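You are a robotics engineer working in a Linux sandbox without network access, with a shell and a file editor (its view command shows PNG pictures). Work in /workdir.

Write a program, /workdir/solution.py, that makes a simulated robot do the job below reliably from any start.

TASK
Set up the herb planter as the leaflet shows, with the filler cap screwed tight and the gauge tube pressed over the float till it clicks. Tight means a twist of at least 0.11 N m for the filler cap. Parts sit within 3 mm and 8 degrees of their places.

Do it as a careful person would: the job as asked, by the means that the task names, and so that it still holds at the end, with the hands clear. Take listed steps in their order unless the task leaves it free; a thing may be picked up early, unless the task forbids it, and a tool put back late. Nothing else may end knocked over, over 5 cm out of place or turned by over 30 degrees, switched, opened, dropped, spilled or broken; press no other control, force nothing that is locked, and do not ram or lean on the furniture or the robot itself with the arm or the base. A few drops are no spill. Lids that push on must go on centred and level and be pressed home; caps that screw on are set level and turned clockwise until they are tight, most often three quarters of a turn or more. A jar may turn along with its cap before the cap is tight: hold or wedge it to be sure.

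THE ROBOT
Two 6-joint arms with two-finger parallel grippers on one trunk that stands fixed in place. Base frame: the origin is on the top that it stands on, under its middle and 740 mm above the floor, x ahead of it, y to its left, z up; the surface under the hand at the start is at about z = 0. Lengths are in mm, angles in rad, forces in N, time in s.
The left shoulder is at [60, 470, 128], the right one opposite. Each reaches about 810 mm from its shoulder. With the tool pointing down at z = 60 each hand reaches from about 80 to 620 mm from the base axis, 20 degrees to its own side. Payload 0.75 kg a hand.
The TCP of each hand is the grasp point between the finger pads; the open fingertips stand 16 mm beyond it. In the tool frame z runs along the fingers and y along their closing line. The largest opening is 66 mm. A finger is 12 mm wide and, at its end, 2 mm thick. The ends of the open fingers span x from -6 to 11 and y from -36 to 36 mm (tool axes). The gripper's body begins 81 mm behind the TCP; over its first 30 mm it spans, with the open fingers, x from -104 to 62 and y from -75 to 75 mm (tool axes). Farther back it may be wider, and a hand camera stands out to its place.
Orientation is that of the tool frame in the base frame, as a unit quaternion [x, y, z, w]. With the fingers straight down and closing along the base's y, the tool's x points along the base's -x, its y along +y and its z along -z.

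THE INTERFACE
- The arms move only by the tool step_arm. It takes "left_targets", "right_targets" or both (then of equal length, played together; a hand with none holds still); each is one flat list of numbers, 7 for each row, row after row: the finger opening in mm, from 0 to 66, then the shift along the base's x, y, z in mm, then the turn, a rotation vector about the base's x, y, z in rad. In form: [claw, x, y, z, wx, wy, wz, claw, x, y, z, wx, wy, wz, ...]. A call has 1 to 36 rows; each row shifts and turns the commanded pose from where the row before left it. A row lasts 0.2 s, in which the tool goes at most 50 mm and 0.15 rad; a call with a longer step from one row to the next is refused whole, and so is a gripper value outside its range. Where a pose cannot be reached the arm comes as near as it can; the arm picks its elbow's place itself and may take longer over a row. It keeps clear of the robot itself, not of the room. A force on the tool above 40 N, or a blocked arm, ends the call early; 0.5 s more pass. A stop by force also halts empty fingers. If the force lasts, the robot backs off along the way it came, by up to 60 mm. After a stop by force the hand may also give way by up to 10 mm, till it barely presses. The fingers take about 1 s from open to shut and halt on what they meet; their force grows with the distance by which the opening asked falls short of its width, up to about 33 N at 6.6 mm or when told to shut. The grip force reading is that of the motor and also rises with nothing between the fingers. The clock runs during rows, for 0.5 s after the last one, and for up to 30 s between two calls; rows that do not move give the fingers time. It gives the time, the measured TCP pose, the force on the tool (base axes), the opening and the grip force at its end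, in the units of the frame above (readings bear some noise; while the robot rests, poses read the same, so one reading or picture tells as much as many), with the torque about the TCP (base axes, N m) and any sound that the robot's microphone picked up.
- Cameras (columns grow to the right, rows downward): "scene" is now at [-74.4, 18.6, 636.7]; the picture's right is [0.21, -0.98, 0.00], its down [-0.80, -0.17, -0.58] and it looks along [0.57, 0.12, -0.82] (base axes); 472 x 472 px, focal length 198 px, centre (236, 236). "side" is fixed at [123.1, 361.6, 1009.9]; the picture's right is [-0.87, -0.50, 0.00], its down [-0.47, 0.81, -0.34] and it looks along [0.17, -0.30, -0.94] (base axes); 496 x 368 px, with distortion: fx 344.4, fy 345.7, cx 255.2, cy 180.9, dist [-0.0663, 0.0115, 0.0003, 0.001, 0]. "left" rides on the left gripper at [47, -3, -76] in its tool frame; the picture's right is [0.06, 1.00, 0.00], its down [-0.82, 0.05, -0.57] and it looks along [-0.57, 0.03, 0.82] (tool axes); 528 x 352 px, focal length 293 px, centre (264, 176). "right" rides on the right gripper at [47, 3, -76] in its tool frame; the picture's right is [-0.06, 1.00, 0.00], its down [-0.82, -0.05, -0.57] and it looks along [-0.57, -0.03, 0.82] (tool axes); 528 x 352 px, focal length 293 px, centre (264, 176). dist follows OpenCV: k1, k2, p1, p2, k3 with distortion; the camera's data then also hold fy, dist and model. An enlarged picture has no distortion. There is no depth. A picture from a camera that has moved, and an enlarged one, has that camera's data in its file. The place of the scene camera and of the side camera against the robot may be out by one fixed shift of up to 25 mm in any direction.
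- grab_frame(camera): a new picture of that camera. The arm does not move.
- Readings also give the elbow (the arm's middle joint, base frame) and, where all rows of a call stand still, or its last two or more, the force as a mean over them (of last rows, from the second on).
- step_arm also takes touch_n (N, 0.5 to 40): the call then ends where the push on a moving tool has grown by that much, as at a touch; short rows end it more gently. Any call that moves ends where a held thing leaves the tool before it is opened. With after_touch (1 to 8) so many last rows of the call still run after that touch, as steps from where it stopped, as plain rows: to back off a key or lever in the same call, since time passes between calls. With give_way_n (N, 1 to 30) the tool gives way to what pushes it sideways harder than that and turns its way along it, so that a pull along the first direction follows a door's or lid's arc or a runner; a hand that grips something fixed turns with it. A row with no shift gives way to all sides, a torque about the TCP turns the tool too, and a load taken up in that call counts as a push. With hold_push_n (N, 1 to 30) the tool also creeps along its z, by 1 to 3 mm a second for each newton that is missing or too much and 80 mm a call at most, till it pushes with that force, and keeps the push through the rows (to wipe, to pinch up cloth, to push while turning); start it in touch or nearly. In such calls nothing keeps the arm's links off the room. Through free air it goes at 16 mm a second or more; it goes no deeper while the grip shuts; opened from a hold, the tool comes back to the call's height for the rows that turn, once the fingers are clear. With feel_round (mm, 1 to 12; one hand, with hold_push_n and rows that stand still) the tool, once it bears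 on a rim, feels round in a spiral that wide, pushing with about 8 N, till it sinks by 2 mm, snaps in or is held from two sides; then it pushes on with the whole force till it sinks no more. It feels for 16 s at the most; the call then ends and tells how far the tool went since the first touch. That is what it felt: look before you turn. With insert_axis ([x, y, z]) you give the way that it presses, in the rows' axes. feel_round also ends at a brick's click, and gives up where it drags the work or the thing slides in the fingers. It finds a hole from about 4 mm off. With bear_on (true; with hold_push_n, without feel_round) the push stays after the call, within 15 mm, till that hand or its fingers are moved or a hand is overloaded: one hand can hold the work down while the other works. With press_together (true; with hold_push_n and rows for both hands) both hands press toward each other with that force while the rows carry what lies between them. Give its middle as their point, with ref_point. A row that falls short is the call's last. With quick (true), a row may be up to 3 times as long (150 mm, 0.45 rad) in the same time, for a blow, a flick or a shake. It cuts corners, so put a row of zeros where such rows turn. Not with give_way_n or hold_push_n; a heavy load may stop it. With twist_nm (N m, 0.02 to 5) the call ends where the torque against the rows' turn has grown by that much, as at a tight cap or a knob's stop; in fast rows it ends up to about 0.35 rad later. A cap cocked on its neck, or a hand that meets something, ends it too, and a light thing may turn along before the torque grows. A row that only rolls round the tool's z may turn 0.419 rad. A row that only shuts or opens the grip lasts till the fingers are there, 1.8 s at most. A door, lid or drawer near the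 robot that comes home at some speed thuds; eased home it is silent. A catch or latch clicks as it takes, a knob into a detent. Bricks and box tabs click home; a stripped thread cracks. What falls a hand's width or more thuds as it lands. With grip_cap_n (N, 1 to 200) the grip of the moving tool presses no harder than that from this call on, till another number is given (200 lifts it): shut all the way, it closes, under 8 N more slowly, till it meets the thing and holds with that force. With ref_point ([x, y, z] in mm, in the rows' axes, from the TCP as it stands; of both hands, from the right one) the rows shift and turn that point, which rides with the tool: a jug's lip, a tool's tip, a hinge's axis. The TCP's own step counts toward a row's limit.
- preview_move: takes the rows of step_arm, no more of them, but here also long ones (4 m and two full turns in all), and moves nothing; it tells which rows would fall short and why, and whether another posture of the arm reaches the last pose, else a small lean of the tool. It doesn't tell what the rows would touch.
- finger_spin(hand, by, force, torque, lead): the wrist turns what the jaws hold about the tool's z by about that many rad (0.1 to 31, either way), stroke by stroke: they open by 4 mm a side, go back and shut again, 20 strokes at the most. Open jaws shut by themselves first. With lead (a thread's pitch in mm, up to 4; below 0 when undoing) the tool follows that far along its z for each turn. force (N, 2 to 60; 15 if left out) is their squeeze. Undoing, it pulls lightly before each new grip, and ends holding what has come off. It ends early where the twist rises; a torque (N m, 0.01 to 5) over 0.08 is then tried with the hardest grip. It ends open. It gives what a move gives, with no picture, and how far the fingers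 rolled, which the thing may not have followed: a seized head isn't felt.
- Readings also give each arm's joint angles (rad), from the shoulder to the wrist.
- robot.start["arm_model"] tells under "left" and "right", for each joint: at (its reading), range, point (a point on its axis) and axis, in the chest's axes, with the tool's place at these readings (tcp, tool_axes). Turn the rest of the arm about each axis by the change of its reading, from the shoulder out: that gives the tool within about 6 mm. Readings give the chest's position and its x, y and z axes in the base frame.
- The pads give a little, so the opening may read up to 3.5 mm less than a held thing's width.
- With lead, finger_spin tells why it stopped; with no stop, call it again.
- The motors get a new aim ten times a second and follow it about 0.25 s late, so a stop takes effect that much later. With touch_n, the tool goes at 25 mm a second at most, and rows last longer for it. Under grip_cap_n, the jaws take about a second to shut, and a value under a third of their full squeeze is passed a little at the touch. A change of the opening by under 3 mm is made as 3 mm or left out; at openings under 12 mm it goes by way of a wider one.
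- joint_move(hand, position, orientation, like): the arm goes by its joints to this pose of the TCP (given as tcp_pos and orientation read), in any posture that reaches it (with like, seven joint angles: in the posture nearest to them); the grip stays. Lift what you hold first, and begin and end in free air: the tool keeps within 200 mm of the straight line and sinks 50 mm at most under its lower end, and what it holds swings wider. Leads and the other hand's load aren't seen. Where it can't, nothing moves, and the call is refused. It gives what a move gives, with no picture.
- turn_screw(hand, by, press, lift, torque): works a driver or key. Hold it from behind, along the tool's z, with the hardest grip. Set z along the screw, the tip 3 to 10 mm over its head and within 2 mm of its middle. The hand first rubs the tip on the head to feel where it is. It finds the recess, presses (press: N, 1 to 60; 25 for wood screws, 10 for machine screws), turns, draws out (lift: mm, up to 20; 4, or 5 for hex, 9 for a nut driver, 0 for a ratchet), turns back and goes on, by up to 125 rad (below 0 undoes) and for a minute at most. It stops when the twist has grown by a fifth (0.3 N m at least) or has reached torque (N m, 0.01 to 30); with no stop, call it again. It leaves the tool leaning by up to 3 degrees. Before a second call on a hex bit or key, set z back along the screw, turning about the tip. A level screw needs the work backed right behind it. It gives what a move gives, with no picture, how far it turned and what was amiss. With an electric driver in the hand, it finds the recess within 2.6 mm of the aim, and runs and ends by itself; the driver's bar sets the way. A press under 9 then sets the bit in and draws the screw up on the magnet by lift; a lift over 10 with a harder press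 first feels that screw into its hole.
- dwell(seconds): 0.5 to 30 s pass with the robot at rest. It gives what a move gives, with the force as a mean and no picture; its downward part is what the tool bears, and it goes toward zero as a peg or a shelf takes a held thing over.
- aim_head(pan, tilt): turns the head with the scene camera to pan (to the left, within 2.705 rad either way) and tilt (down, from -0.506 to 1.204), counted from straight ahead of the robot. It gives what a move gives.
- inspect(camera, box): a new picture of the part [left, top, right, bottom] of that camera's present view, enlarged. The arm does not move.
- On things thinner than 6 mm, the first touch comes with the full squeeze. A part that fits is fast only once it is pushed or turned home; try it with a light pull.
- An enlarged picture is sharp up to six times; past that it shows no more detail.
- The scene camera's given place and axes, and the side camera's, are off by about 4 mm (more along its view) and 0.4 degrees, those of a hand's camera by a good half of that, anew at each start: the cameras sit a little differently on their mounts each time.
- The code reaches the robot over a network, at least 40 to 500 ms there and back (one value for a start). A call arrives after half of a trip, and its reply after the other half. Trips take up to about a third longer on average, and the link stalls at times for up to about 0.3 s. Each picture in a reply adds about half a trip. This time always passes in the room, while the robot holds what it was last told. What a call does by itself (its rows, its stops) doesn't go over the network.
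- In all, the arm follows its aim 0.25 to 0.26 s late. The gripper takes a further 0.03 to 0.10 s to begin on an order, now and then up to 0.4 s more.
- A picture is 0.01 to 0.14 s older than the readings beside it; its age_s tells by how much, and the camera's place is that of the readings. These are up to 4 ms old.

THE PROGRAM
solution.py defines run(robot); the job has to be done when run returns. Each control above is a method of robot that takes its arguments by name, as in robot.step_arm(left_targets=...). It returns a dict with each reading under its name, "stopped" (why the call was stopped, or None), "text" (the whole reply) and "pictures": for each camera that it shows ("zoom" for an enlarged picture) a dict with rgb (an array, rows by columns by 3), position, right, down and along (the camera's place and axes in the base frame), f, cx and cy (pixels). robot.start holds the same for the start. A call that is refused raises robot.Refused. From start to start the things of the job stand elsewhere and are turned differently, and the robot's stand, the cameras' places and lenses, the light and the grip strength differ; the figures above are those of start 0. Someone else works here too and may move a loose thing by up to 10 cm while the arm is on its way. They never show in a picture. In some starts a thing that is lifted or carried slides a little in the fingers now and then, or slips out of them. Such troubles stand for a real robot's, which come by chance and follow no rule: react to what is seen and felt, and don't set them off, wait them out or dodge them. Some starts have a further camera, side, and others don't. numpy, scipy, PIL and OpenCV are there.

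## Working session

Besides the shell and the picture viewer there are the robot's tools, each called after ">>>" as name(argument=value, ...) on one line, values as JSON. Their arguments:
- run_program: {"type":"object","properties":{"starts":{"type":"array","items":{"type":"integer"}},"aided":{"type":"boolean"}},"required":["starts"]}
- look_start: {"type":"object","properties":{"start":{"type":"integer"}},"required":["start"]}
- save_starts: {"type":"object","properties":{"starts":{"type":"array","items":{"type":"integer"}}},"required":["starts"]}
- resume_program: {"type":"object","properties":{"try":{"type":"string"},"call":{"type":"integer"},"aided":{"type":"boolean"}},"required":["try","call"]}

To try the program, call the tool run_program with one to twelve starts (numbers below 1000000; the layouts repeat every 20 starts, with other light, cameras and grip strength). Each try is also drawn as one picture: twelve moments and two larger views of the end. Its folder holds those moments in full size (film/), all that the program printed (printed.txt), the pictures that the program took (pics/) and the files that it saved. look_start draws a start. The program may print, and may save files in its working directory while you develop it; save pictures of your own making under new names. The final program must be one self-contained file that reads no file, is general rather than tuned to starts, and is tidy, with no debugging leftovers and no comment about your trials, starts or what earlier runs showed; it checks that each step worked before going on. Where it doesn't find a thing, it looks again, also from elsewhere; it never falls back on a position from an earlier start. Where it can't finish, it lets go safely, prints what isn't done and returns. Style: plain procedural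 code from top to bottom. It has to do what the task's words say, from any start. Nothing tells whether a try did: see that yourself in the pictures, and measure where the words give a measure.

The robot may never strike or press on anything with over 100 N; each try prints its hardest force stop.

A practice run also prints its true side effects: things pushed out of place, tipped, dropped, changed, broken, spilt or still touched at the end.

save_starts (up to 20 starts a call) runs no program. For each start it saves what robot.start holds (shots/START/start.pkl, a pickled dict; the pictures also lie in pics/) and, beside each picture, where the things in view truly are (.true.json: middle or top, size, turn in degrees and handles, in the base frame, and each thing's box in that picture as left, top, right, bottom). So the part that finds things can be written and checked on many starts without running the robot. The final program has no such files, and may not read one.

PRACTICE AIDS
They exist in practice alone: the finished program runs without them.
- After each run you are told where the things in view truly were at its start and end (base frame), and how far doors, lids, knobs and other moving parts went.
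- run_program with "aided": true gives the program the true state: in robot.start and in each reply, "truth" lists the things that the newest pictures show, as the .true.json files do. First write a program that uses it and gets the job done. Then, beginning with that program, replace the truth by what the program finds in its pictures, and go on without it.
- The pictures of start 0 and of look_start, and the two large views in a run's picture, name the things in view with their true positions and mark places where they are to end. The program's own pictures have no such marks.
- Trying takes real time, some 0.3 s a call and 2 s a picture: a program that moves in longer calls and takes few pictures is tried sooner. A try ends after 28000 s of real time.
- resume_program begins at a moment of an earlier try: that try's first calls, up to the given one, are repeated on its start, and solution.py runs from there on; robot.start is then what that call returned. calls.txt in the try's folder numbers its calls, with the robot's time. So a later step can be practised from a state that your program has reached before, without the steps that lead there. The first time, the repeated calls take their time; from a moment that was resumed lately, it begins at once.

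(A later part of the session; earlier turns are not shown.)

>>> run_program(starts=[263,264,265,266,267,268,269,270,271,272,273,274])

```text
start 263: the program ran to its end; ended at 1231 s after 776 calls; force stops 0; side effects: none; picture: runs/037_start263/film.png
truly, at the start (base frame, mm): herb planter middle [387.0, 110.0, 35.0], turned -98.0 degrees; orange basil pot middle [368.0, 348.0, 35.0], turned -92.0 degrees; orange basil marker middle [286.0, 446.0, 45.0], turned -92.0 degrees; small cloche middle [445.0, -150.0, 37.0], turned -90.0 degrees; blue parsley pot middle [283.0, 351.0, 35.0], turned -92.0 degrees; blue parsley marker middle [456.0, 440.0, 45.0], turned -92.0 degrees; small cloche middle [360.0, -150.0, 37.0], turned -90.0 degrees; yellow chives pot middle [453.0, 345.0, 35.0], turned -92.0 degrees; yellow chives marker middle [371.0, 443.0, 45.0], turned -92.0 degrees; small cloche middle [275.0, -150.0, 37.0], turned -90.0 degrees; red-tipped float middle [360.0, -245.0, 35.0], turned -90.0 degrees; gauge tube middle [445.0, -245.0, 38.0], turned -90.0 degrees; filler cap middle [275.0, -245.0, 13.0], turned -90.0 degrees; grey parts tray middle [360.0, -190.0, 8.0], turned -90.0 degrees; grey parts tray middle [369.0, 388.0, 10.0], turned -92.0 degrees
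truly, at the end (base frame, mm): herb planter middle [372.0, 112.0, 35.0], turned -104.0 degrees; orange basil pot middle [381.0, 216.0, 52.0], turned -93.0 degrees; orange basil marker middle [433.0, 204.0, 96.0], turned -104.0 degrees; small cloche middle [382.0, 216.0, 88.0], turned 1.0 degrees; blue parsley pot middle [366.0, 149.0, 52.0], turned -96.0 degrees; blue parsley marker middle [416.0, 137.0, 96.0], turned 76.0 degrees; small cloche middle [348.0, 81.0, 88.0], turned -22.0 degrees; yellow chives pot middle [348.0, 81.0, 52.0], turned -112.0 degrees; yellow chives marker middle [400.0, 69.0, 96.0], turned -103.0 degrees; small cloche middle [366.0, 149.0, 88.0], turned -68.0 degrees; red-tipped float middle [375.0, -2.0, 74.0], turned -6.0 degrees; gauge tube middle [375.0, -2.0, 89.0], turned -55.0 degrees; filler cap middle [321.0, 11.0, 65.0], turned -60.0 degrees; grey parts tray middle [360.0, -191.0, 8.0], turned -90.0 degrees; grey parts tray middle [367.0, 388.0, 10.0], turned -92.0 degrees
float: it is not in the fingers

start 264: the program ran to its end; ended at 1255 s after 739 calls; force stops 0; side effects: none; picture: runs/037_start264/film.png
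truly, at the start (base frame, mm): herb planter middle [296.0, 159.0, 35.0], turned -162.0 degrees; orange basil pot middle [358.0, 359.0, 35.0], turned -88.0 degrees; orange basil marker middle [270.0, 451.0, 45.0], turned -88.0 degrees; small cloche middle [445.0, -150.0, 37.0], turned -90.0 degrees; blue parsley pot middle [273.0, 356.0, 35.0], turned -88.0 degrees; blue parsley marker middle [440.0, 457.0, 45.0], turned -88.0 degrees; small cloche middle [360.0, -150.0, 37.0], turned -90.0 degrees; yellow chives pot middle [443.0, 362.0, 35.0], turned -88.0 degrees; yellow chives marker middle [355.0, 454.0, 45.0], turned -88.0 degrees; small cloche middle [275.0, -150.0, 37.0], turned -90.0 degrees; red-tipped float middle [360.0, -245.0, 35.0], turned -90.0 degrees; gauge tube middle [445.0, -245.0, 38.0], turned -90.0 degrees; filler cap middle [275.0, -245.0, 13.0], turned -90.0 degrees; grey parts tray middle [360.0, -190.0, 8.0], turned -90.0 degrees; planter leaflet middle [615.0, 164.0, 133.0], turned -88.0 degrees; grey parts tray middle [357.0, 399.0, 10.0], turned -88.0 degrees
truly, at the end (base frame, mm): herb planter middle [296.0, 159.0, 35.0], turned -162.0 degrees; orange basil pot middle [390.0, 207.0, 52.0], turned -87.0 degrees; orange basil marker middle [408.0, 157.0, 96.0], turned 18.0 degrees; small cloche middle [257.0, 163.0, 88.0], turned -14.0 degrees; blue parsley pot middle [324.0, 185.0, 52.0], turned -70.0 degrees; blue parsley marker middle [340.0, 135.0, 96.0], turned 18.0 degrees; small cloche middle [391.0, 207.0, 88.0], turned -12.0 degrees; yellow chives pot middle [258.0, 163.0, 52.0], turned -72.0 degrees; yellow chives marker middle [274.0, 114.0, 96.0], turned 18.0 degrees; small cloche middle [325.0, 184.0, 88.0], turned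 -25.0 degrees; red-tipped float middle [201.0, 98.0, 74.0], turned -107.0 degrees; gauge tube middle [201.0, 97.0, 89.0], turned 1.0 degrees; filler cap middle [183.0, 150.0, 65.0], turned -14.0 degrees; grey parts tray middle [360.0, -190.0, 8.0], turned -90.0 degrees; grey parts tray middle [356.0, 399.0, 10.0], turned -88.0 degrees
cloche 2: it is not where it was

start 265: the program ran to its end; ended at 1307 s after 834 calls; force stops 0; side effects: none; picture: runs/037_start265/film.png
truly, at the start (base frame, mm): herb planter middle [291.0, 127.0, 35.0], turned -7.0 degrees; orange basil pot middle [365.0, 345.0, 35.0], turned -93.0 degrees; orange basil marker middle [286.0, 445.0, 45.0], turned -93.0 degrees; small cloche middle [445.0, -150.0, 37.0], turned -90.0 degrees; blue parsley pot middle [281.0, 350.0, 35.0], turned -93.0 degrees; blue parsley marker middle [455.0, 435.0, 45.0], turned -93.0 degrees; small cloche middle [360.0, -150.0, 37.0], turned -90.0 degrees; yellow chives pot middle [450.0, 340.0, 35.0], turned -93.0 degrees; yellow chives marker middle [371.0, 440.0, 45.0], turned -93.0 degrees; small cloche middle [275.0, -150.0, 37.0], turned -90.0 degrees; red-tipped float middle [360.0, -245.0, 35.0], turned -90.0 degrees; gauge tube middle [445.0, -245.0, 38.0], turned -90.0 degrees; filler cap middle [275.0, -245.0, 13.0], turned -90.0 degrees; grey parts tray middle [360.0, -190.0, 8.0], turned -90.0 degrees; planter leaflet middle [630.0, 104.0, 133.0], turned -90.0 degrees; grey parts tray middle [368.0, 385.0, 10.0], turned -93.0 degrees
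truly, at the end (base frame, mm): herb planter middle [292.0, 132.0, 35.0], turned -6.0 degrees; orange basil pot middle [186.0, 127.0, 52.0], turned -114.0 degrees; orange basil marker middle [191.0, 179.0, 96.0], turned -6.0 degrees; small cloche middle [257.0, 120.0, 88.0], turned -59.0 degrees; blue parsley pot middle [257.0, 121.0, 52.0], turned -107.0 degrees; blue parsley marker middle [261.0, 172.0, 96.0], turned -5.0 degrees; small cloche middle [325.0, 114.0, 88.0], turned -43.0 degrees; yellow chives pot middle [325.0, 114.0, 52.0], turned -71.0 degrees; yellow chives marker middle [331.0, 166.0, 96.0], turned -6.0 degrees; small cloche middle [187.0, 127.0, 88.0], turned -62.0 degrees; red-tipped float middle [405.0, 150.0, 74.0], turned -6.0 degrees; gauge tube middle [405.0, 150.0, 89.0], turned -6.0 degrees; filler cap middle [399.0, 96.0, 65.0], turned 11.0 degrees; grey parts tray middle [360.0, -190.0, 8.0], turned -90.0 degrees; grey parts tray middle [365.0, 385.0, 10.0], turned -93.0 degrees
blue pot: stopped in row 8 (left hand): the held thing left the tool; the commanded pose is now the measured one
yellow pot: it is not where it was
yellow pot: stopped in row 6 (left hand): the held thing left the tool; the commanded pose is now the measured one

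start 266: the program ran to its end; ended at 1206 s after 768 calls; force stops 0; side effects: none; picture: runs/037_start266/film.png
truly, at the start (base frame, mm): herb planter middle [348.0, 116.0, 35.0], turned -86.0 degrees; orange basil pot middle [363.0, 376.0, 35.0], turned -95.0 degrees; orange basil marker middle [287.0, 478.0, 45.0], turned -95.0 degrees; small cloche middle [465.0, -197.0, 37.0], turned -95.0 degrees; blue parsley pot middle [278.0, 384.0, 35.0], turned -95.0 degrees; blue parsley marker middle [456.0, 462.0, 45.0], turned -95.0 degrees; small cloche middle [380.0, -188.0, 37.0], turned -95.0 degrees; yellow chives pot middle [447.0, 368.0, 35.0], turned -95.0 degrees; yellow chives marker middle [372.0, 470.0, 45.0], turned -95.0 degrees; small cloche middle [295.0, -180.0, 37.0], turned -95.0 degrees; red-tipped float middle [371.0, -283.0, 35.0], turned -95.0 degrees; gauge tube middle [456.0, -291.0, 38.0], turned -95.0 degrees; filler cap middle [286.0, -275.0, 13.0], turned -95.0 degrees; grey parts tray middle [376.0, -228.0, 8.0], turned -95.0 degrees; grey parts tray middle [366.0, 415.0, 10.0], turned -95.0 degrees
truly, at the end (base frame, mm): herb planter middle [346.0, 116.0, 35.0], turned -87.0 degrees; orange basil pot middle [324.0, 219.0, 52.0], turned -80.0 degrees; orange basil marker middle [377.0, 223.0, 96.0], turned 93.0 degrees; small cloche middle [328.0, 150.0, 88.0], turned -24.0 degrees; blue parsley pot middle [328.0, 150.0, 52.0], turned -92.0 degrees; blue parsley marker middle [381.0, 153.0, 96.0], turned 93.0 degrees; small cloche middle [324.0, 219.0, 88.0], turned -43.0 degrees; yellow chives pot middle [332.0, 80.0, 52.0], turned -88.0 degrees; yellow chives marker middle [385.0, 83.0,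 96.0], turned 93.0 degrees; small cloche middle [331.0, 80.0, 88.0], turned -56.0 degrees; red-tipped float middle [381.0, 7.0, 74.0], turned -101.0 degrees; gauge tube middle [381.0, 7.0, 89.0], turned -12.0 degrees; filler cap middle [326.0, 4.0, 65.0], turned -72.0 degrees; grey parts tray middle [376.0, -229.0, 8.0], turned -96.0 degrees; grey parts tray middle [366.0, 415.0, 10.0], turned -95.0 degrees
cloche 1: it is not where it was

start 267: the program ran to its end; ended at 1139 s after 783 calls; force stops 0; side effects: none; picture: runs/037_start267/film.png
truly, at the start (base frame, mm): herb planter middle [293.0, 181.0, 35.0], turned -2.0 degrees; orange basil pot middle [360.0, 358.0, 35.0], turned -89.0 degrees; orange basil marker middle [273.0, 451.0, 45.0], turned -89.0 degrees; small cloche middle [445.0, -150.0, 37.0], turned -90.0 degrees; blue parsley pot middle [275.0, 356.0, 35.0], turned -89.0 degrees; blue parsley marker middle [443.0, 455.0, 45.0], turned -89.0 degrees; small cloche middle [360.0, -150.0, 37.0], turned -90.0 degrees; yellow chives pot middle [445.0, 360.0, 35.0], turned -89.0 degrees; yellow chives marker middle [358.0, 453.0, 45.0], turned -89.0 degrees; small cloche middle [275.0, -150.0, 37.0], turned -90.0 degrees; red-tipped float middle [360.0, -245.0, 35.0], turned -90.0 degrees; gauge tube middle [445.0, -245.0, 38.0], turned -90.0 degrees; filler cap middle [275.0, -245.0, 13.0], turned -90.0 degrees; grey parts tray middle [360.0, -190.0, 8.0], turned -90.0 degrees; planter leaflet middle [610.0, 122.0, 133.0], turned -89.0 degrees; grey parts tray middle [359.0, 398.0, 10.0], turned -89.0 degrees
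truly, at the end (base frame, mm): herb planter middle [294.0, 182.0, 35.0], turned -1.0 degrees; orange basil pot middle [189.0, 168.0, 52.0], turned -98.0 degrees; orange basil marker middle [190.0, 222.0, 96.0], turned -1.0 degrees; small cloche middle [189.0, 168.0, 88.0], turned -42.0 degrees; blue parsley pot middle [258.0, 168.0, 52.0], turned -129.0 degrees; blue parsley marker middle [260.0, 220.0, 96.0], turned -2.0 degrees; small cloche middle [328.0, 166.0, 88.0], turned -32.0 degrees; yellow chives pot middle [328.0, 166.0, 52.0], turned -97.0 degrees; yellow chives marker middle [329.0, 218.0, 96.0], turned -2.0 degrees; small cloche middle [259.0, 167.0, 88.0], turned -58.0 degrees; red-tipped float middle [404.0, 208.0, 74.0], turned -5.0 degrees; gauge tube middle [404.0, 208.0, 89.0], turned -8.0 degrees; filler cap middle [403.0, 153.0, 65.0], turned 15.0 degrees; grey parts tray middle [360.0, -190.0, 8.0], turned -90.0 degrees; grey parts tray middle [358.0, 398.0, 10.0], turned -88.0 degrees
blue pot: it is not where it was

start 268: the program ran to its end; ended at 1330 s after 808 calls; force stops 0; side effects: none; picture: runs/037_start268/film.png
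truly, at the start (base frame, mm): herb planter middle [312.0, 92.0, 35.0], turned -83.0 degrees; orange basil pot middle [322.0, 329.0, 35.0], turned -87.0 degrees; orange basil marker middle [232.0, 420.0, 45.0], turned -87.0 degrees; small cloche middle [412.0, -182.0, 37.0], turned -89.0 degrees; blue parsley pot middle [237.0, 325.0, 35.0], turned -87.0 degrees; blue parsley marker middle [402.0, 428.0, 45.0], turned -87.0 degrees; small cloche middle [327.0, -183.0, 37.0], turned -89.0 degrees; yellow chives pot middle [407.0, 333.0, 35.0], turned -87.0 degrees; yellow chives marker middle [317.0, 424.0, 45.0], turned -87.0 degrees; small cloche middle [242.0, -184.0, 37.0], turned -89.0 degrees; red-tipped float middle [329.0, -278.0, 35.0], turned -89.0 degrees; gauge tube middle [414.0, -277.0, 38.0], turned -89.0 degrees; filler cap middle [244.0, -279.0, 13.0], turned -89.0 degrees; grey parts tray middle [328.0, -223.0, 8.0], turned -89.0 degrees; planter leaflet middle [582.0, 101.0, 133.0], turned -90.0 degrees; grey parts tray middle [320.0, 369.0, 10.0], turned -87.0 degrees
truly, at the end (base frame, mm): herb planter middle [308.0, 90.0, 35.0], turned -84.0 degrees; orange basil pot middle [282.0, 193.0, 52.0], turned -78.0 degrees; orange basil marker middle [334.0, 198.0, 96.0], turned -84.0 degrees; small cloche middle [282.0, 193.0, 88.0], turned -32.0 degrees; blue parsley pot middle [288.0, 123.0, 52.0], turned -87.0 degrees; blue parsley marker middle [342.0, 129.0, 96.0], turned -84.0 degrees; small cloche middle [295.0, 54.0, 88.0], turned -16.0 degrees; yellow chives pot middle [296.0, 54.0, 52.0], turned -86.0 degrees; yellow chives marker middle [348.0, 59.0, 96.0], turned -84.0 degrees; small cloche middle [288.0, 123.0, 88.0], turned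 -50.0 degrees; red-tipped float middle [348.0, -16.0, 74.0], turned -68.0 degrees; gauge tube middle [348.0, -16.0, 89.0], turned -54.0 degrees; filler cap middle [293.0, -22.0, 65.0], turned -35.0 degrees; grey parts tray middle [328.0, -223.0, 8.0], turned -89.0 degrees; grey parts tray middle [318.0, 369.0, 10.0], turned -87.0 degrees

start 269: the program ran to its end; ended at 1090 s after 714 calls; force stops 0; side effects: none; picture: runs/037_start269/film.png
truly, at the start (base frame, mm): herb planter middle [381.0, 84.0, 35.0], turned -92.0 degrees; orange basil pot middle [364.0, 366.0, 35.0], turned -92.0 degrees; orange basil marker middle [282.0, 464.0, 45.0], turned -92.0 degrees; small cloche middle [449.0, -160.0, 37.0], turned -92.0 degrees; blue parsley pot middle [279.0, 369.0, 35.0], turned -92.0 degrees; blue parsley marker middle [452.0, 459.0, 45.0], turned -92.0 degrees; small cloche middle [364.0, -158.0, 37.0], turned -92.0 degrees; yellow chives pot middle [449.0, 364.0, 35.0], turned -92.0 degrees; yellow chives marker middle [367.0, 461.0, 45.0], turned -92.0 degrees; small cloche middle [279.0, -156.0, 37.0], turned -92.0 degrees; red-tipped float middle [361.0, -253.0, 35.0], turned -92.0 degrees; gauge tube middle [446.0, -255.0, 38.0], turned -92.0 degrees; filler cap middle [277.0, -251.0, 13.0], turned -92.0 degrees; grey parts tray middle [363.0, -198.0, 8.0], turned -92.0 degrees; grey parts tray middle [366.0, 406.0, 10.0], turned -92.0 degrees; planter leaflet middle [635.0, 19.0, 133.0], turned -89.0 degrees
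truly, at the end (base frame, mm): herb planter middle [372.0, 84.0, 35.0], turned -95.0 degrees; orange basil pot middle [364.0, 190.0, 52.0], turned -95.0 degrees; orange basil marker middle [418.0, 185.0, 96.0], turned -95.0 degrees; small cloche middle [354.0, 51.0, 88.0], turned -39.0 degrees; blue parsley pot middle [360.0, 120.0, 52.0], turned -95.0 degrees; blue parsley marker middle [412.0, 115.0, 96.0], turned -95.0 degrees; small cloche middle [359.0, 120.0, 88.0], turned -38.0 degrees; yellow chives pot middle [354.0, 51.0, 52.0], turned -83.0 degrees; yellow chives marker middle [406.0, 46.0, 96.0], turned -95.0 degrees; small cloche middle [365.0, 190.0, 88.0], turned -41.0 degrees; red-tipped float middle [392.0, -28.0, 74.0], turned -67.0 degrees; gauge tube middle [392.0, -28.0, 89.0], turned -81.0 degrees; filler cap middle [337.0, -24.0, 65.0], turned -37.0 degrees; grey parts tray middle [365.0, 406.0, 10.0], turned -91.0 degrees; grey parts tray middle [363.0, -198.0, 8.0], turned -92.0 degrees

start 270: the program ran to its end; ended at 1362 s after 779 calls; force stops 0; side effects: none; picture: runs/037_start270/film.png
truly, at the start (base frame, mm): herb planter middle [369.0, 110.0, 35.0], turned -104.0 degrees; orange basil pot middle [359.0, 383.0, 35.0], turned -89.0 degrees; orange basil marker middle [272.0, 476.0, 45.0], turned -89.0 degrees; small cloche middle [445.0, -174.0, 37.0], turned -89.0 degrees; blue parsley pot middle [274.0, 381.0, 35.0], turned -89.0 degrees; blue parsley marker middle [442.0, 479.0, 45.0], turned -89.0 degrees; small cloche middle [360.0, -175.0, 37.0], turned -89.0 degrees; yellow chives pot middle [444.0, 384.0, 35.0], turned -89.0 degrees; yellow chives marker middle [357.0, 478.0, 45.0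], turned -89.0 degrees; small cloche middle [275.0, -177.0, 37.0], turned -89.0 degrees; red-tipped float middle [361.0, -270.0, 35.0], turned -89.0 degrees; gauge tube middle [446.0, -269.0, 38.0], turned -89.0 degrees; filler cap middle [276.0, -272.0, 13.0], turned -89.0 degrees; grey parts tray middle [360.0, -215.0, 8.0], turned -89.0 degrees; grey parts tray middle [358.0, 423.0, 10.0], turned -89.0 degrees
truly, at the end (base frame, mm): herb planter middle [358.0, 107.0, 35.0], turned -106.0 degrees; orange basil pot middle [371.0, 213.0, 52.0], turned -93.0 degrees; orange basil marker middle [422.0, 198.0, 96.0], turned 74.0 degrees; small cloche middle [333.0, 78.0, 88.0], turned -20.0 degrees; blue parsley pot middle [353.0, 145.0, 52.0], turned -97.0 degrees; blue parsley marker middle [403.0, 131.0, 96.0], turned 74.0 degrees; small cloche middle [371.0, 213.0, 88.0], turned -22.0 degrees; yellow chives pot middle [333.0, 78.0, 52.0], turned -102.0 degrees; yellow chives marker middle [384.0, 63.0, 96.0], turned -106.0 degrees; small cloche middle [353.0, 145.0, 88.0], turned -6.0 degrees; red-tipped float middle [355.0, -7.0, 74.0], turned -18.0 degrees; gauge tube middle [356.0, -7.0, 89.0], turned -46.0 degrees; filler cap middle [303.0, 8.0, 65.0], turned -113.0 degrees; grey parts tray middle [357.0, 422.0, 10.0], turned -89.0 degrees; grey parts tray middle [360.0, -216.0, 8.0], turned -89.0 degrees

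start 271: the program ran to its end; ended at 940 s after 668 calls; force stops 0; side effects: none; picture: runs/037_start271/film.png
truly, at the start (base frame, mm): herb planter middle [326.0, 110.0, 35.0], turned -76.0 degrees; orange basil pot middle [321.0, 352.0, 35.0], turned -89.0 degrees; orange basil marker middle [234.0, 445.0, 45.0], turned -89.0 degrees; small cloche middle [395.0, -150.0, 37.0], turned -90.0 degrees; blue parsley pot middle [236.0, 350.0, 35.0], turned -89.0 degrees; blue parsley marker middle [404.0, 449.0, 45.0], turned -89.0 degrees; small cloche middle [310.0, -150.0, 37.0], turned -90.0 degrees; yellow chives pot middle [406.0, 354.0, 35.0], turned -89.0 degrees; yellow chives marker middle [319.0, 447.0, 45.0], turned -89.0 degrees; small cloche middle [225.0, -150.0, 37.0], turned -90.0 degrees; red-tipped float middle [310.0, -245.0, 35.0], turned -90.0 degrees; gauge tube middle [395.0, -245.0, 38.0], turned -90.0 degrees; filler cap middle [225.0, -245.0, 13.0], turned -90.0 degrees; planter leaflet middle [575.0, 133.0, 133.0], turned -92.0 degrees; grey parts tray middle [310.0, -190.0, 8.0], turned -90.0 degrees; grey parts tray middle [320.0, 392.0, 10.0], turned -89.0 degrees
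truly, at the end (base frame, mm): herb planter middle [315.0, 107.0, 35.0], turned -80.0 degrees; orange basil pot middle [280.0, 208.0, 52.0], turned -79.0 degrees; orange basil marker middle [333.0, 216.0, 96.0], turned -80.0 degrees; small cloche middle [291.0, 138.0, 88.0], turned -38.0 degrees; blue parsley pot middle [292.0, 138.0, 52.0], turned -89.0 degrees; blue parsley marker middle [345.0, 148.0, 96.0], turned -80.0 degrees; small cloche middle [307.0, 70.0, 88.0], turned -25.0 degrees; yellow chives pot middle [306.0, 70.0, 52.0], turned -91.0 degrees; yellow chives marker middle [358.0, 79.0, 96.0], turned -79.0 degrees; small cloche middle [281.0, 208.0, 88.0], turned -63.0 degrees; red-tipped float middle [363.0, 4.0, 74.0], turned -116.0 degrees; gauge tube middle [363.0, 4.0, 89.0], turned -61.0 degrees; filler cap middle [309.0, -6.0, 65.0], turned -47.0 degrees; grey parts tray middle [319.0, 392.0, 10.0], turned -89.0 degrees; grey parts tray middle [310.0, -190.0, 8.0], turned -90.0 degrees

start 272: the program ran to its end; ended at 878 s after 681 calls; force stops 0; side effects: none; picture: runs/037_start272/film.png
truly, at the start (base frame, mm): herb planter middle [334.0, 60.0, 35.0], turned -79.0 degrees; orange basil pot middle [314.0, 312.0, 35.0], turned -84.0 degrees; orange basil marker middle [220.0, 398.0, 45.0], turned -84.0 degrees; small cloche middle [420.0, -227.0, 37.0], turned -92.0 degrees; blue parsley pot middle [229.0, 304.0, 35.0], turned -84.0 degrees; blue parsley marker middle [389.0, 415.0, 45.0], turned -84.0 degrees; small cloche middle [335.0, -225.0, 37.0], turned -92.0 degrees; yellow chives pot middle [399.0, 320.0, 35.0], turned -84.0 degrees; yellow chives marker middle [305.0, 407.0, 45.0], turned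 -84.0 degrees; small cloche middle [250.0, -222.0, 37.0], turned -92.0 degrees; red-tipped float middle [332.0, -320.0, 35.0], turned -92.0 degrees; gauge tube middle [417.0, -322.0, 38.0], turned -92.0 degrees; filler cap middle [247.0, -317.0, 13.0], turned -92.0 degrees; grey parts tray middle [334.0, -265.0, 8.0], turned -92.0 degrees; grey parts tray middle [310.0, 352.0, 10.0], turned -84.0 degrees
truly, at the end (base frame, mm): herb planter middle [326.0, 60.0, 35.0], turned -82.0 degrees; orange basil pot middle [296.0, 161.0, 52.0], turned -83.0 degrees; orange basil marker middle [348.0, 169.0, 96.0], turned -82.0 degrees; small cloche middle [316.0, 24.0, 88.0], turned -60.0 degrees; blue parsley pot middle [306.0, 93.0, 52.0], turned -82.0 degrees; blue parsley marker middle [358.0, 100.0, 96.0], turned -82.0 degrees; small cloche middle [295.0, 162.0, 88.0], turned -39.0 degrees; yellow chives pot middle [315.0, 24.0, 52.0], turned -72.0 degrees; yellow chives marker middle [367.0, 30.0, 96.0], turned -82.0 degrees; small cloche middle [305.0, 93.0, 88.0], turned -53.0 degrees; red-tipped float middle [370.0, -45.0, 74.0], turned -80.0 degrees; gauge tube middle [370.0, -45.0, 89.0], turned -52.0 degrees; filler cap middle [316.0, -53.0, 65.0], turned -92.0 degrees; grey parts tray middle [334.0, -265.0, 8.0], turned -92.0 degrees; grey parts tray middle [309.0, 352.0, 10.0], turned -84.0 degrees

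start 273: the program ran to its end; ended at 1199 s after 828 calls; force stops 0; side effects: none; picture: runs/037_start273/film.png
truly, at the start (base frame, mm): herb planter middle [345.0, 120.0, 35.0], turned 10.0 degrees; orange basil pot middle [370.0, 335.0, 35.0], turned -92.0 degrees; orange basil marker middle [287.0, 432.0, 45.0], turned -92.0 degrees; small cloche middle [451.0, -217.0, 37.0], turned -84.0 degrees; blue parsley pot middle [285.0, 337.0, 35.0], turned -92.0 degrees; blue parsley marker middle [457.0, 428.0, 45.0], turned -92.0 degrees; small cloche middle [366.0, -225.0, 37.0], turned -84.0 degrees; yellow chives pot middle [455.0, 333.0, 35.0], turned -92.0 degrees; yellow chives marker middle [372.0, 430.0, 45.0], turned -92.0 degrees; small cloche middle [281.0, -234.0, 37.0], turned -84.0 degrees; red-tipped float middle [375.0, -320.0, 35.0], turned -84.0 degrees; gauge tube middle [460.0, -311.0, 38.0], turned -84.0 degrees; filler cap middle [291.0, -328.0, 13.0], turned -84.0 degrees; grey parts tray middle [370.0, -265.0, 8.0], turned -84.0 degrees; grey parts tray middle [371.0, 375.0, 10.0], turned -92.0 degrees
truly, at the end (base frame, mm): herb planter middle [347.0, 125.0, 35.0], turned 12.0 degrees; orange basil pot middle [247.0, 87.0, 52.0], turned -115.0 degrees; orange basil marker middle [237.0, 139.0, 96.0], turned 12.0 degrees; small cloche middle [385.0, 115.0, 88.0], turned 27.0 degrees; blue parsley pot middle [316.0, 101.0, 52.0], turned -83.0 degrees; blue parsley marker middle [305.0, 153.0, 96.0], turned 12.0 degrees; small cloche middle [247.0, 88.0, 88.0], turned -90.0 degrees; yellow chives pot middle [385.0, 116.0, 52.0], turned -40.0 degrees; yellow chives marker middle [373.0, 168.0, 96.0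], turned 13.0 degrees; small cloche middle [316.0, 100.0, 88.0], turned -39.0 degrees; red-tipped float middle [449.0, 176.0, 74.0], turned 35.0 degrees; gauge tube middle [449.0, 176.0, 89.0], turned -3.0 degrees; filler cap middle [460.0, 122.0, 65.0], turned 14.0 degrees; grey parts tray middle [370.0, -265.0, 8.0], turned -84.0 degrees; grey parts tray middle [370.0, 375.0, 10.0], turned -91.0 degrees
yellow pot: stopped in row 6 (left hand): the held thing left the tool; the commanded pose is now the measured one
cloche 3: stopped in row 6 (right hand): the held thing left the tool; the commanded pose is now the measured one

start 274: the program ran to its end; ended at 962 s after 718 calls; force stops 0; side effects: none; picture: runs/037_start274/film.png
truly, at the start (base frame, mm): herb planter middle [322.0, 120.0, 35.0], turned -4.0 degrees; orange basil pot middle [367.0, 350.0, 35.0], turned -89.0 degrees; orange basil marker middle [281.0, 444.0, 45.0], turned -89.0 degrees; small cloche middle [448.0, -188.0, 37.0], turned -87.0 degrees; blue parsley pot middle [282.0, 349.0, 35.0], turned -89.0 degrees; blue parsley marker middle [451.0, 446.0, 45.0], turned -89.0 degrees; small cloche middle [363.0, -193.0, 37.0], turned -87.0 degrees; yellow chives pot middle [452.0, 351.0, 35.0], turned -89.0 degrees; yellow chives marker middle [366.0, 445.0, 45.0], turned -89.0 degrees; small cloche middle [278.0, -198.0, 37.0], turned -87.0 degrees; red-tipped float middle [368.0, -288.0, 35.0], turned -87.0 degrees; gauge tube middle [453.0, -283.0, 38.0], turned -87.0 degrees; filler cap middle [284.0, -293.0, 13.0], turned -87.0 degrees; grey parts tray middle [365.0, -233.0, 8.0], turned -87.0 degrees; planter leaflet middle [633.0, 117.0, 133.0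], turned -90.0 degrees; grey parts tray middle [366.0, 390.0, 10.0], turned -89.0 degrees
truly, at the end (base frame, mm): herb planter middle [325.0, 126.0, 35.0], turned -1.0 degrees; orange basil pot middle [220.0, 112.0, 52.0], turned -102.0 degrees; orange basil marker middle [220.0, 165.0, 96.0], turned -1.0 degrees; small cloche middle [361.0, 109.0, 88.0], turned -34.0 degrees; blue parsley pot middle [290.0, 112.0, 52.0], turned -102.0 degrees; blue parsley marker middle [291.0, 164.0, 96.0], turned -1.0 degrees; small cloche middle [219.0, 112.0, 88.0], turned -12.0 degrees; yellow chives pot middle [360.0, 109.0, 52.0], turned -100.0 degrees; yellow chives marker middle [361.0, 162.0, 96.0], turned -1.0 degrees; small cloche middle [290.0, 112.0, 88.0], turned -45.0 degrees; red-tipped float middle [435.0, 152.0, 74.0], turned 13.0 degrees; gauge tube middle [435.0, 153.0, 89.0], turned -1.0 degrees; filler cap middle [434.0, 98.0, 65.0], turned -3.0 degrees; grey parts tray middle [365.0, -233.0, 8.0], turned -87.0 degrees; grey parts tray middle [365.0, 390.0, 10.0], turned -89.0 degrees
```

```bash
cd /workdir && cmp solution.py dev/solution_v26.py && cmp solution.py runs/037_start274/solution.py && echo "same file"; grep -n "open(\|pickle\|truth\|^import\|^from" solution.py
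python3 - <<'E'
import numpy as np, cv2, glob
# end middles from the run's reply: planter, pots o/b/y, markers o/b/y, cloches over o/b/y, float, tube, cap
R={263:"372 112 381 216 366 149 348 81 433 204 416 137 400 69 382 216 366 149 348 81 375 -2 375 -2 321 11",
264:"296 159 390 207 324 185 258 163 408 157 340 135 274 114 391 207 325 184 257 163 201 98 201 97 183 150",
265:"292 132 186 127 257 121 325 114 191 179 261 172 331 166 187 127 257 120 325 114 405 150 405 150 399 96",
266:"346 116 324 219 328 150 332 80 377 223 381 153 385 83 324 219 328 150 331 80 381 7 381 7 326 4",
267:"294 182 189 168 258 168 328 166 190 222 260 220 329 218 189 168 259 167 328 166 404 208 404 208 403 153",
268:"308 90 282 193 288 123 296 54 334 198 342 129 348 59 282 193 288 123 295 54 348 -16 348 -16 293 -22",
269:"372 84 364 190 360 120 354 51 418 185 412 115 406 46 365 190 359 120 354 51 392 -28 392 -28 337 -24",
270:"358 107 371 213 353 145 333 78 422 198 403 131 384 63 371 213 353 145 333 78 355 -7 356 -7 303 8",
271:"315 107 280 208 292 138 306 70 333 216 345 148 358 79 281 208 291 138 307 70 363 4 363 4 309 -6",
272:"326 60 296 161 306 93 315 24 348 169 358 100 367 30 295 162 305 93 316 24 370 -45 370 -45 316 -53",
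273:"347 125 247 87 316 101 385 116 237 139 305 153 373 168 247 88 316 100 385 115 449 176 449 176 460 122",
274:"325 126 220 112 290 112 360 109 220 165 291 164 361 162 219 112 290 112 361 109 435 152 435 153 434 98"}
B=np.array([-105,-35,35]); M=np.r_[B-16j,B+37j,B-16j,110+29j,110+29j,110-26j]; ims=[]
for s,t in R.items():
    v=np.array(t.split(),float); z=v[::2]+1j*v[1::2]; d=z[1:]-z[0]; r=(d*M.conj()).sum(); r/=abs(r)
    print(s,"yaw %.0f worst offset %.1f mm"%(np.degrees(np.angle(r)),abs(d-r*M).max()))
    f=sorted(glob.glob(f'runs/037_start{s}/pics/*.png'),key=lambda x:int(x.split('/')[-1].split('_')[0]))[-4]
    im=cv2.resize(cv2.imread(f),(300,300),interpolation=cv2.INTER_AREA); cv2.putText(im,str(s),(5,20),0,.7,(0,0,255),2); ims.append(im)
cv2.imwrite('/tmp/m.png',np.vstack([np.hstack(ims[i:i+4]) for i in (0,4,8)]))
E
```

```text
same file
7:from functools import lru_cache
9:import cv2
10:import numpy as np
11:from scipy.spatial import ConvexHull
263 yaw -104 worst offset 1.9 mm
264 yaw -162 worst offset 1.3 mm
265 yaw -6 worst offset 2.0 mm
266 yaw -87 worst offset 1.0 mm
267 yaw -1 worst offset 1.3 mm
268 yaw -84 worst offset 0.8 mm
269 yaw -95 worst offset 1.1 mm
270 yaw -106 worst offset 0.9 mm
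271 yaw -80 worst offset 2.1 mm
272 yaw -82 worst offset 1.3 mm
273 yaw 12 worst offset 2.1 mm
274 yaw -1 worst offset 1.4 mm
```

View /tmp/m.png

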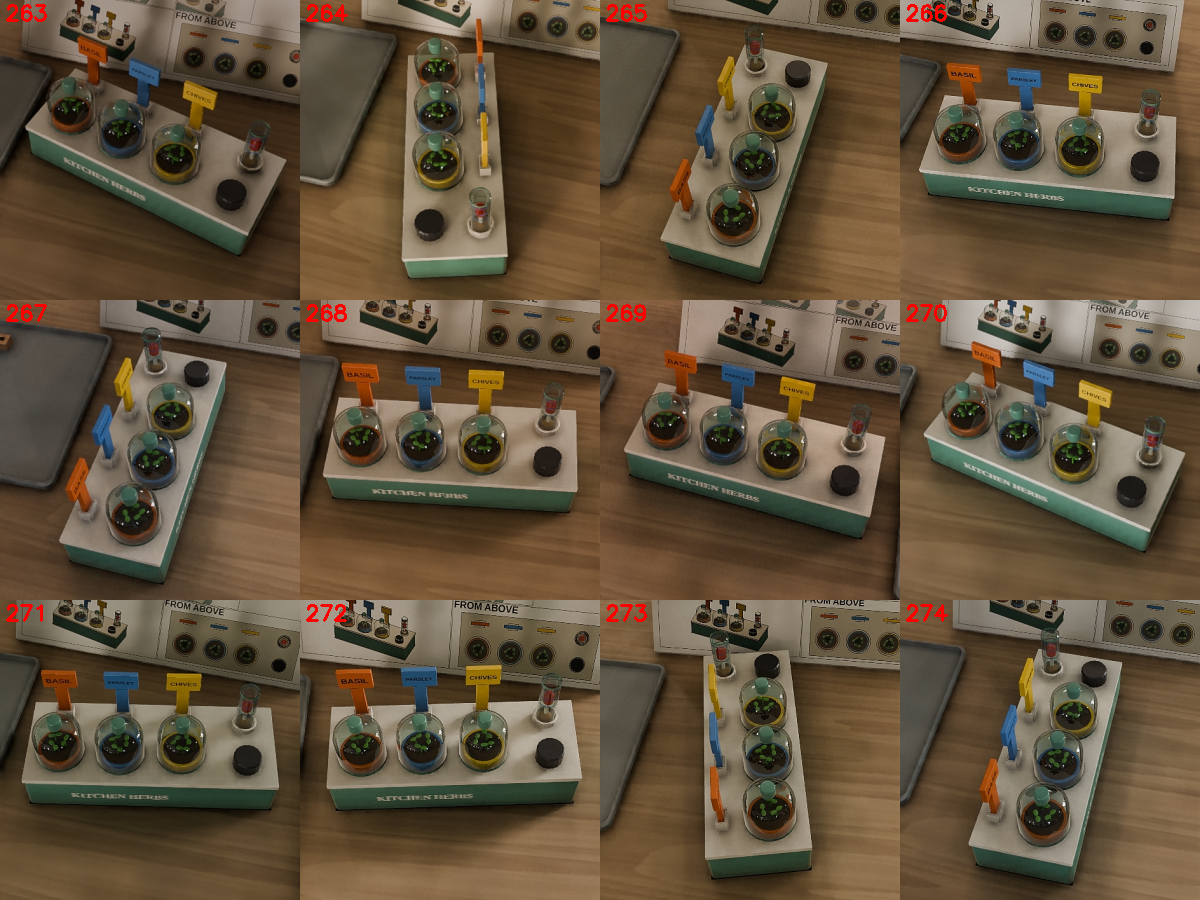

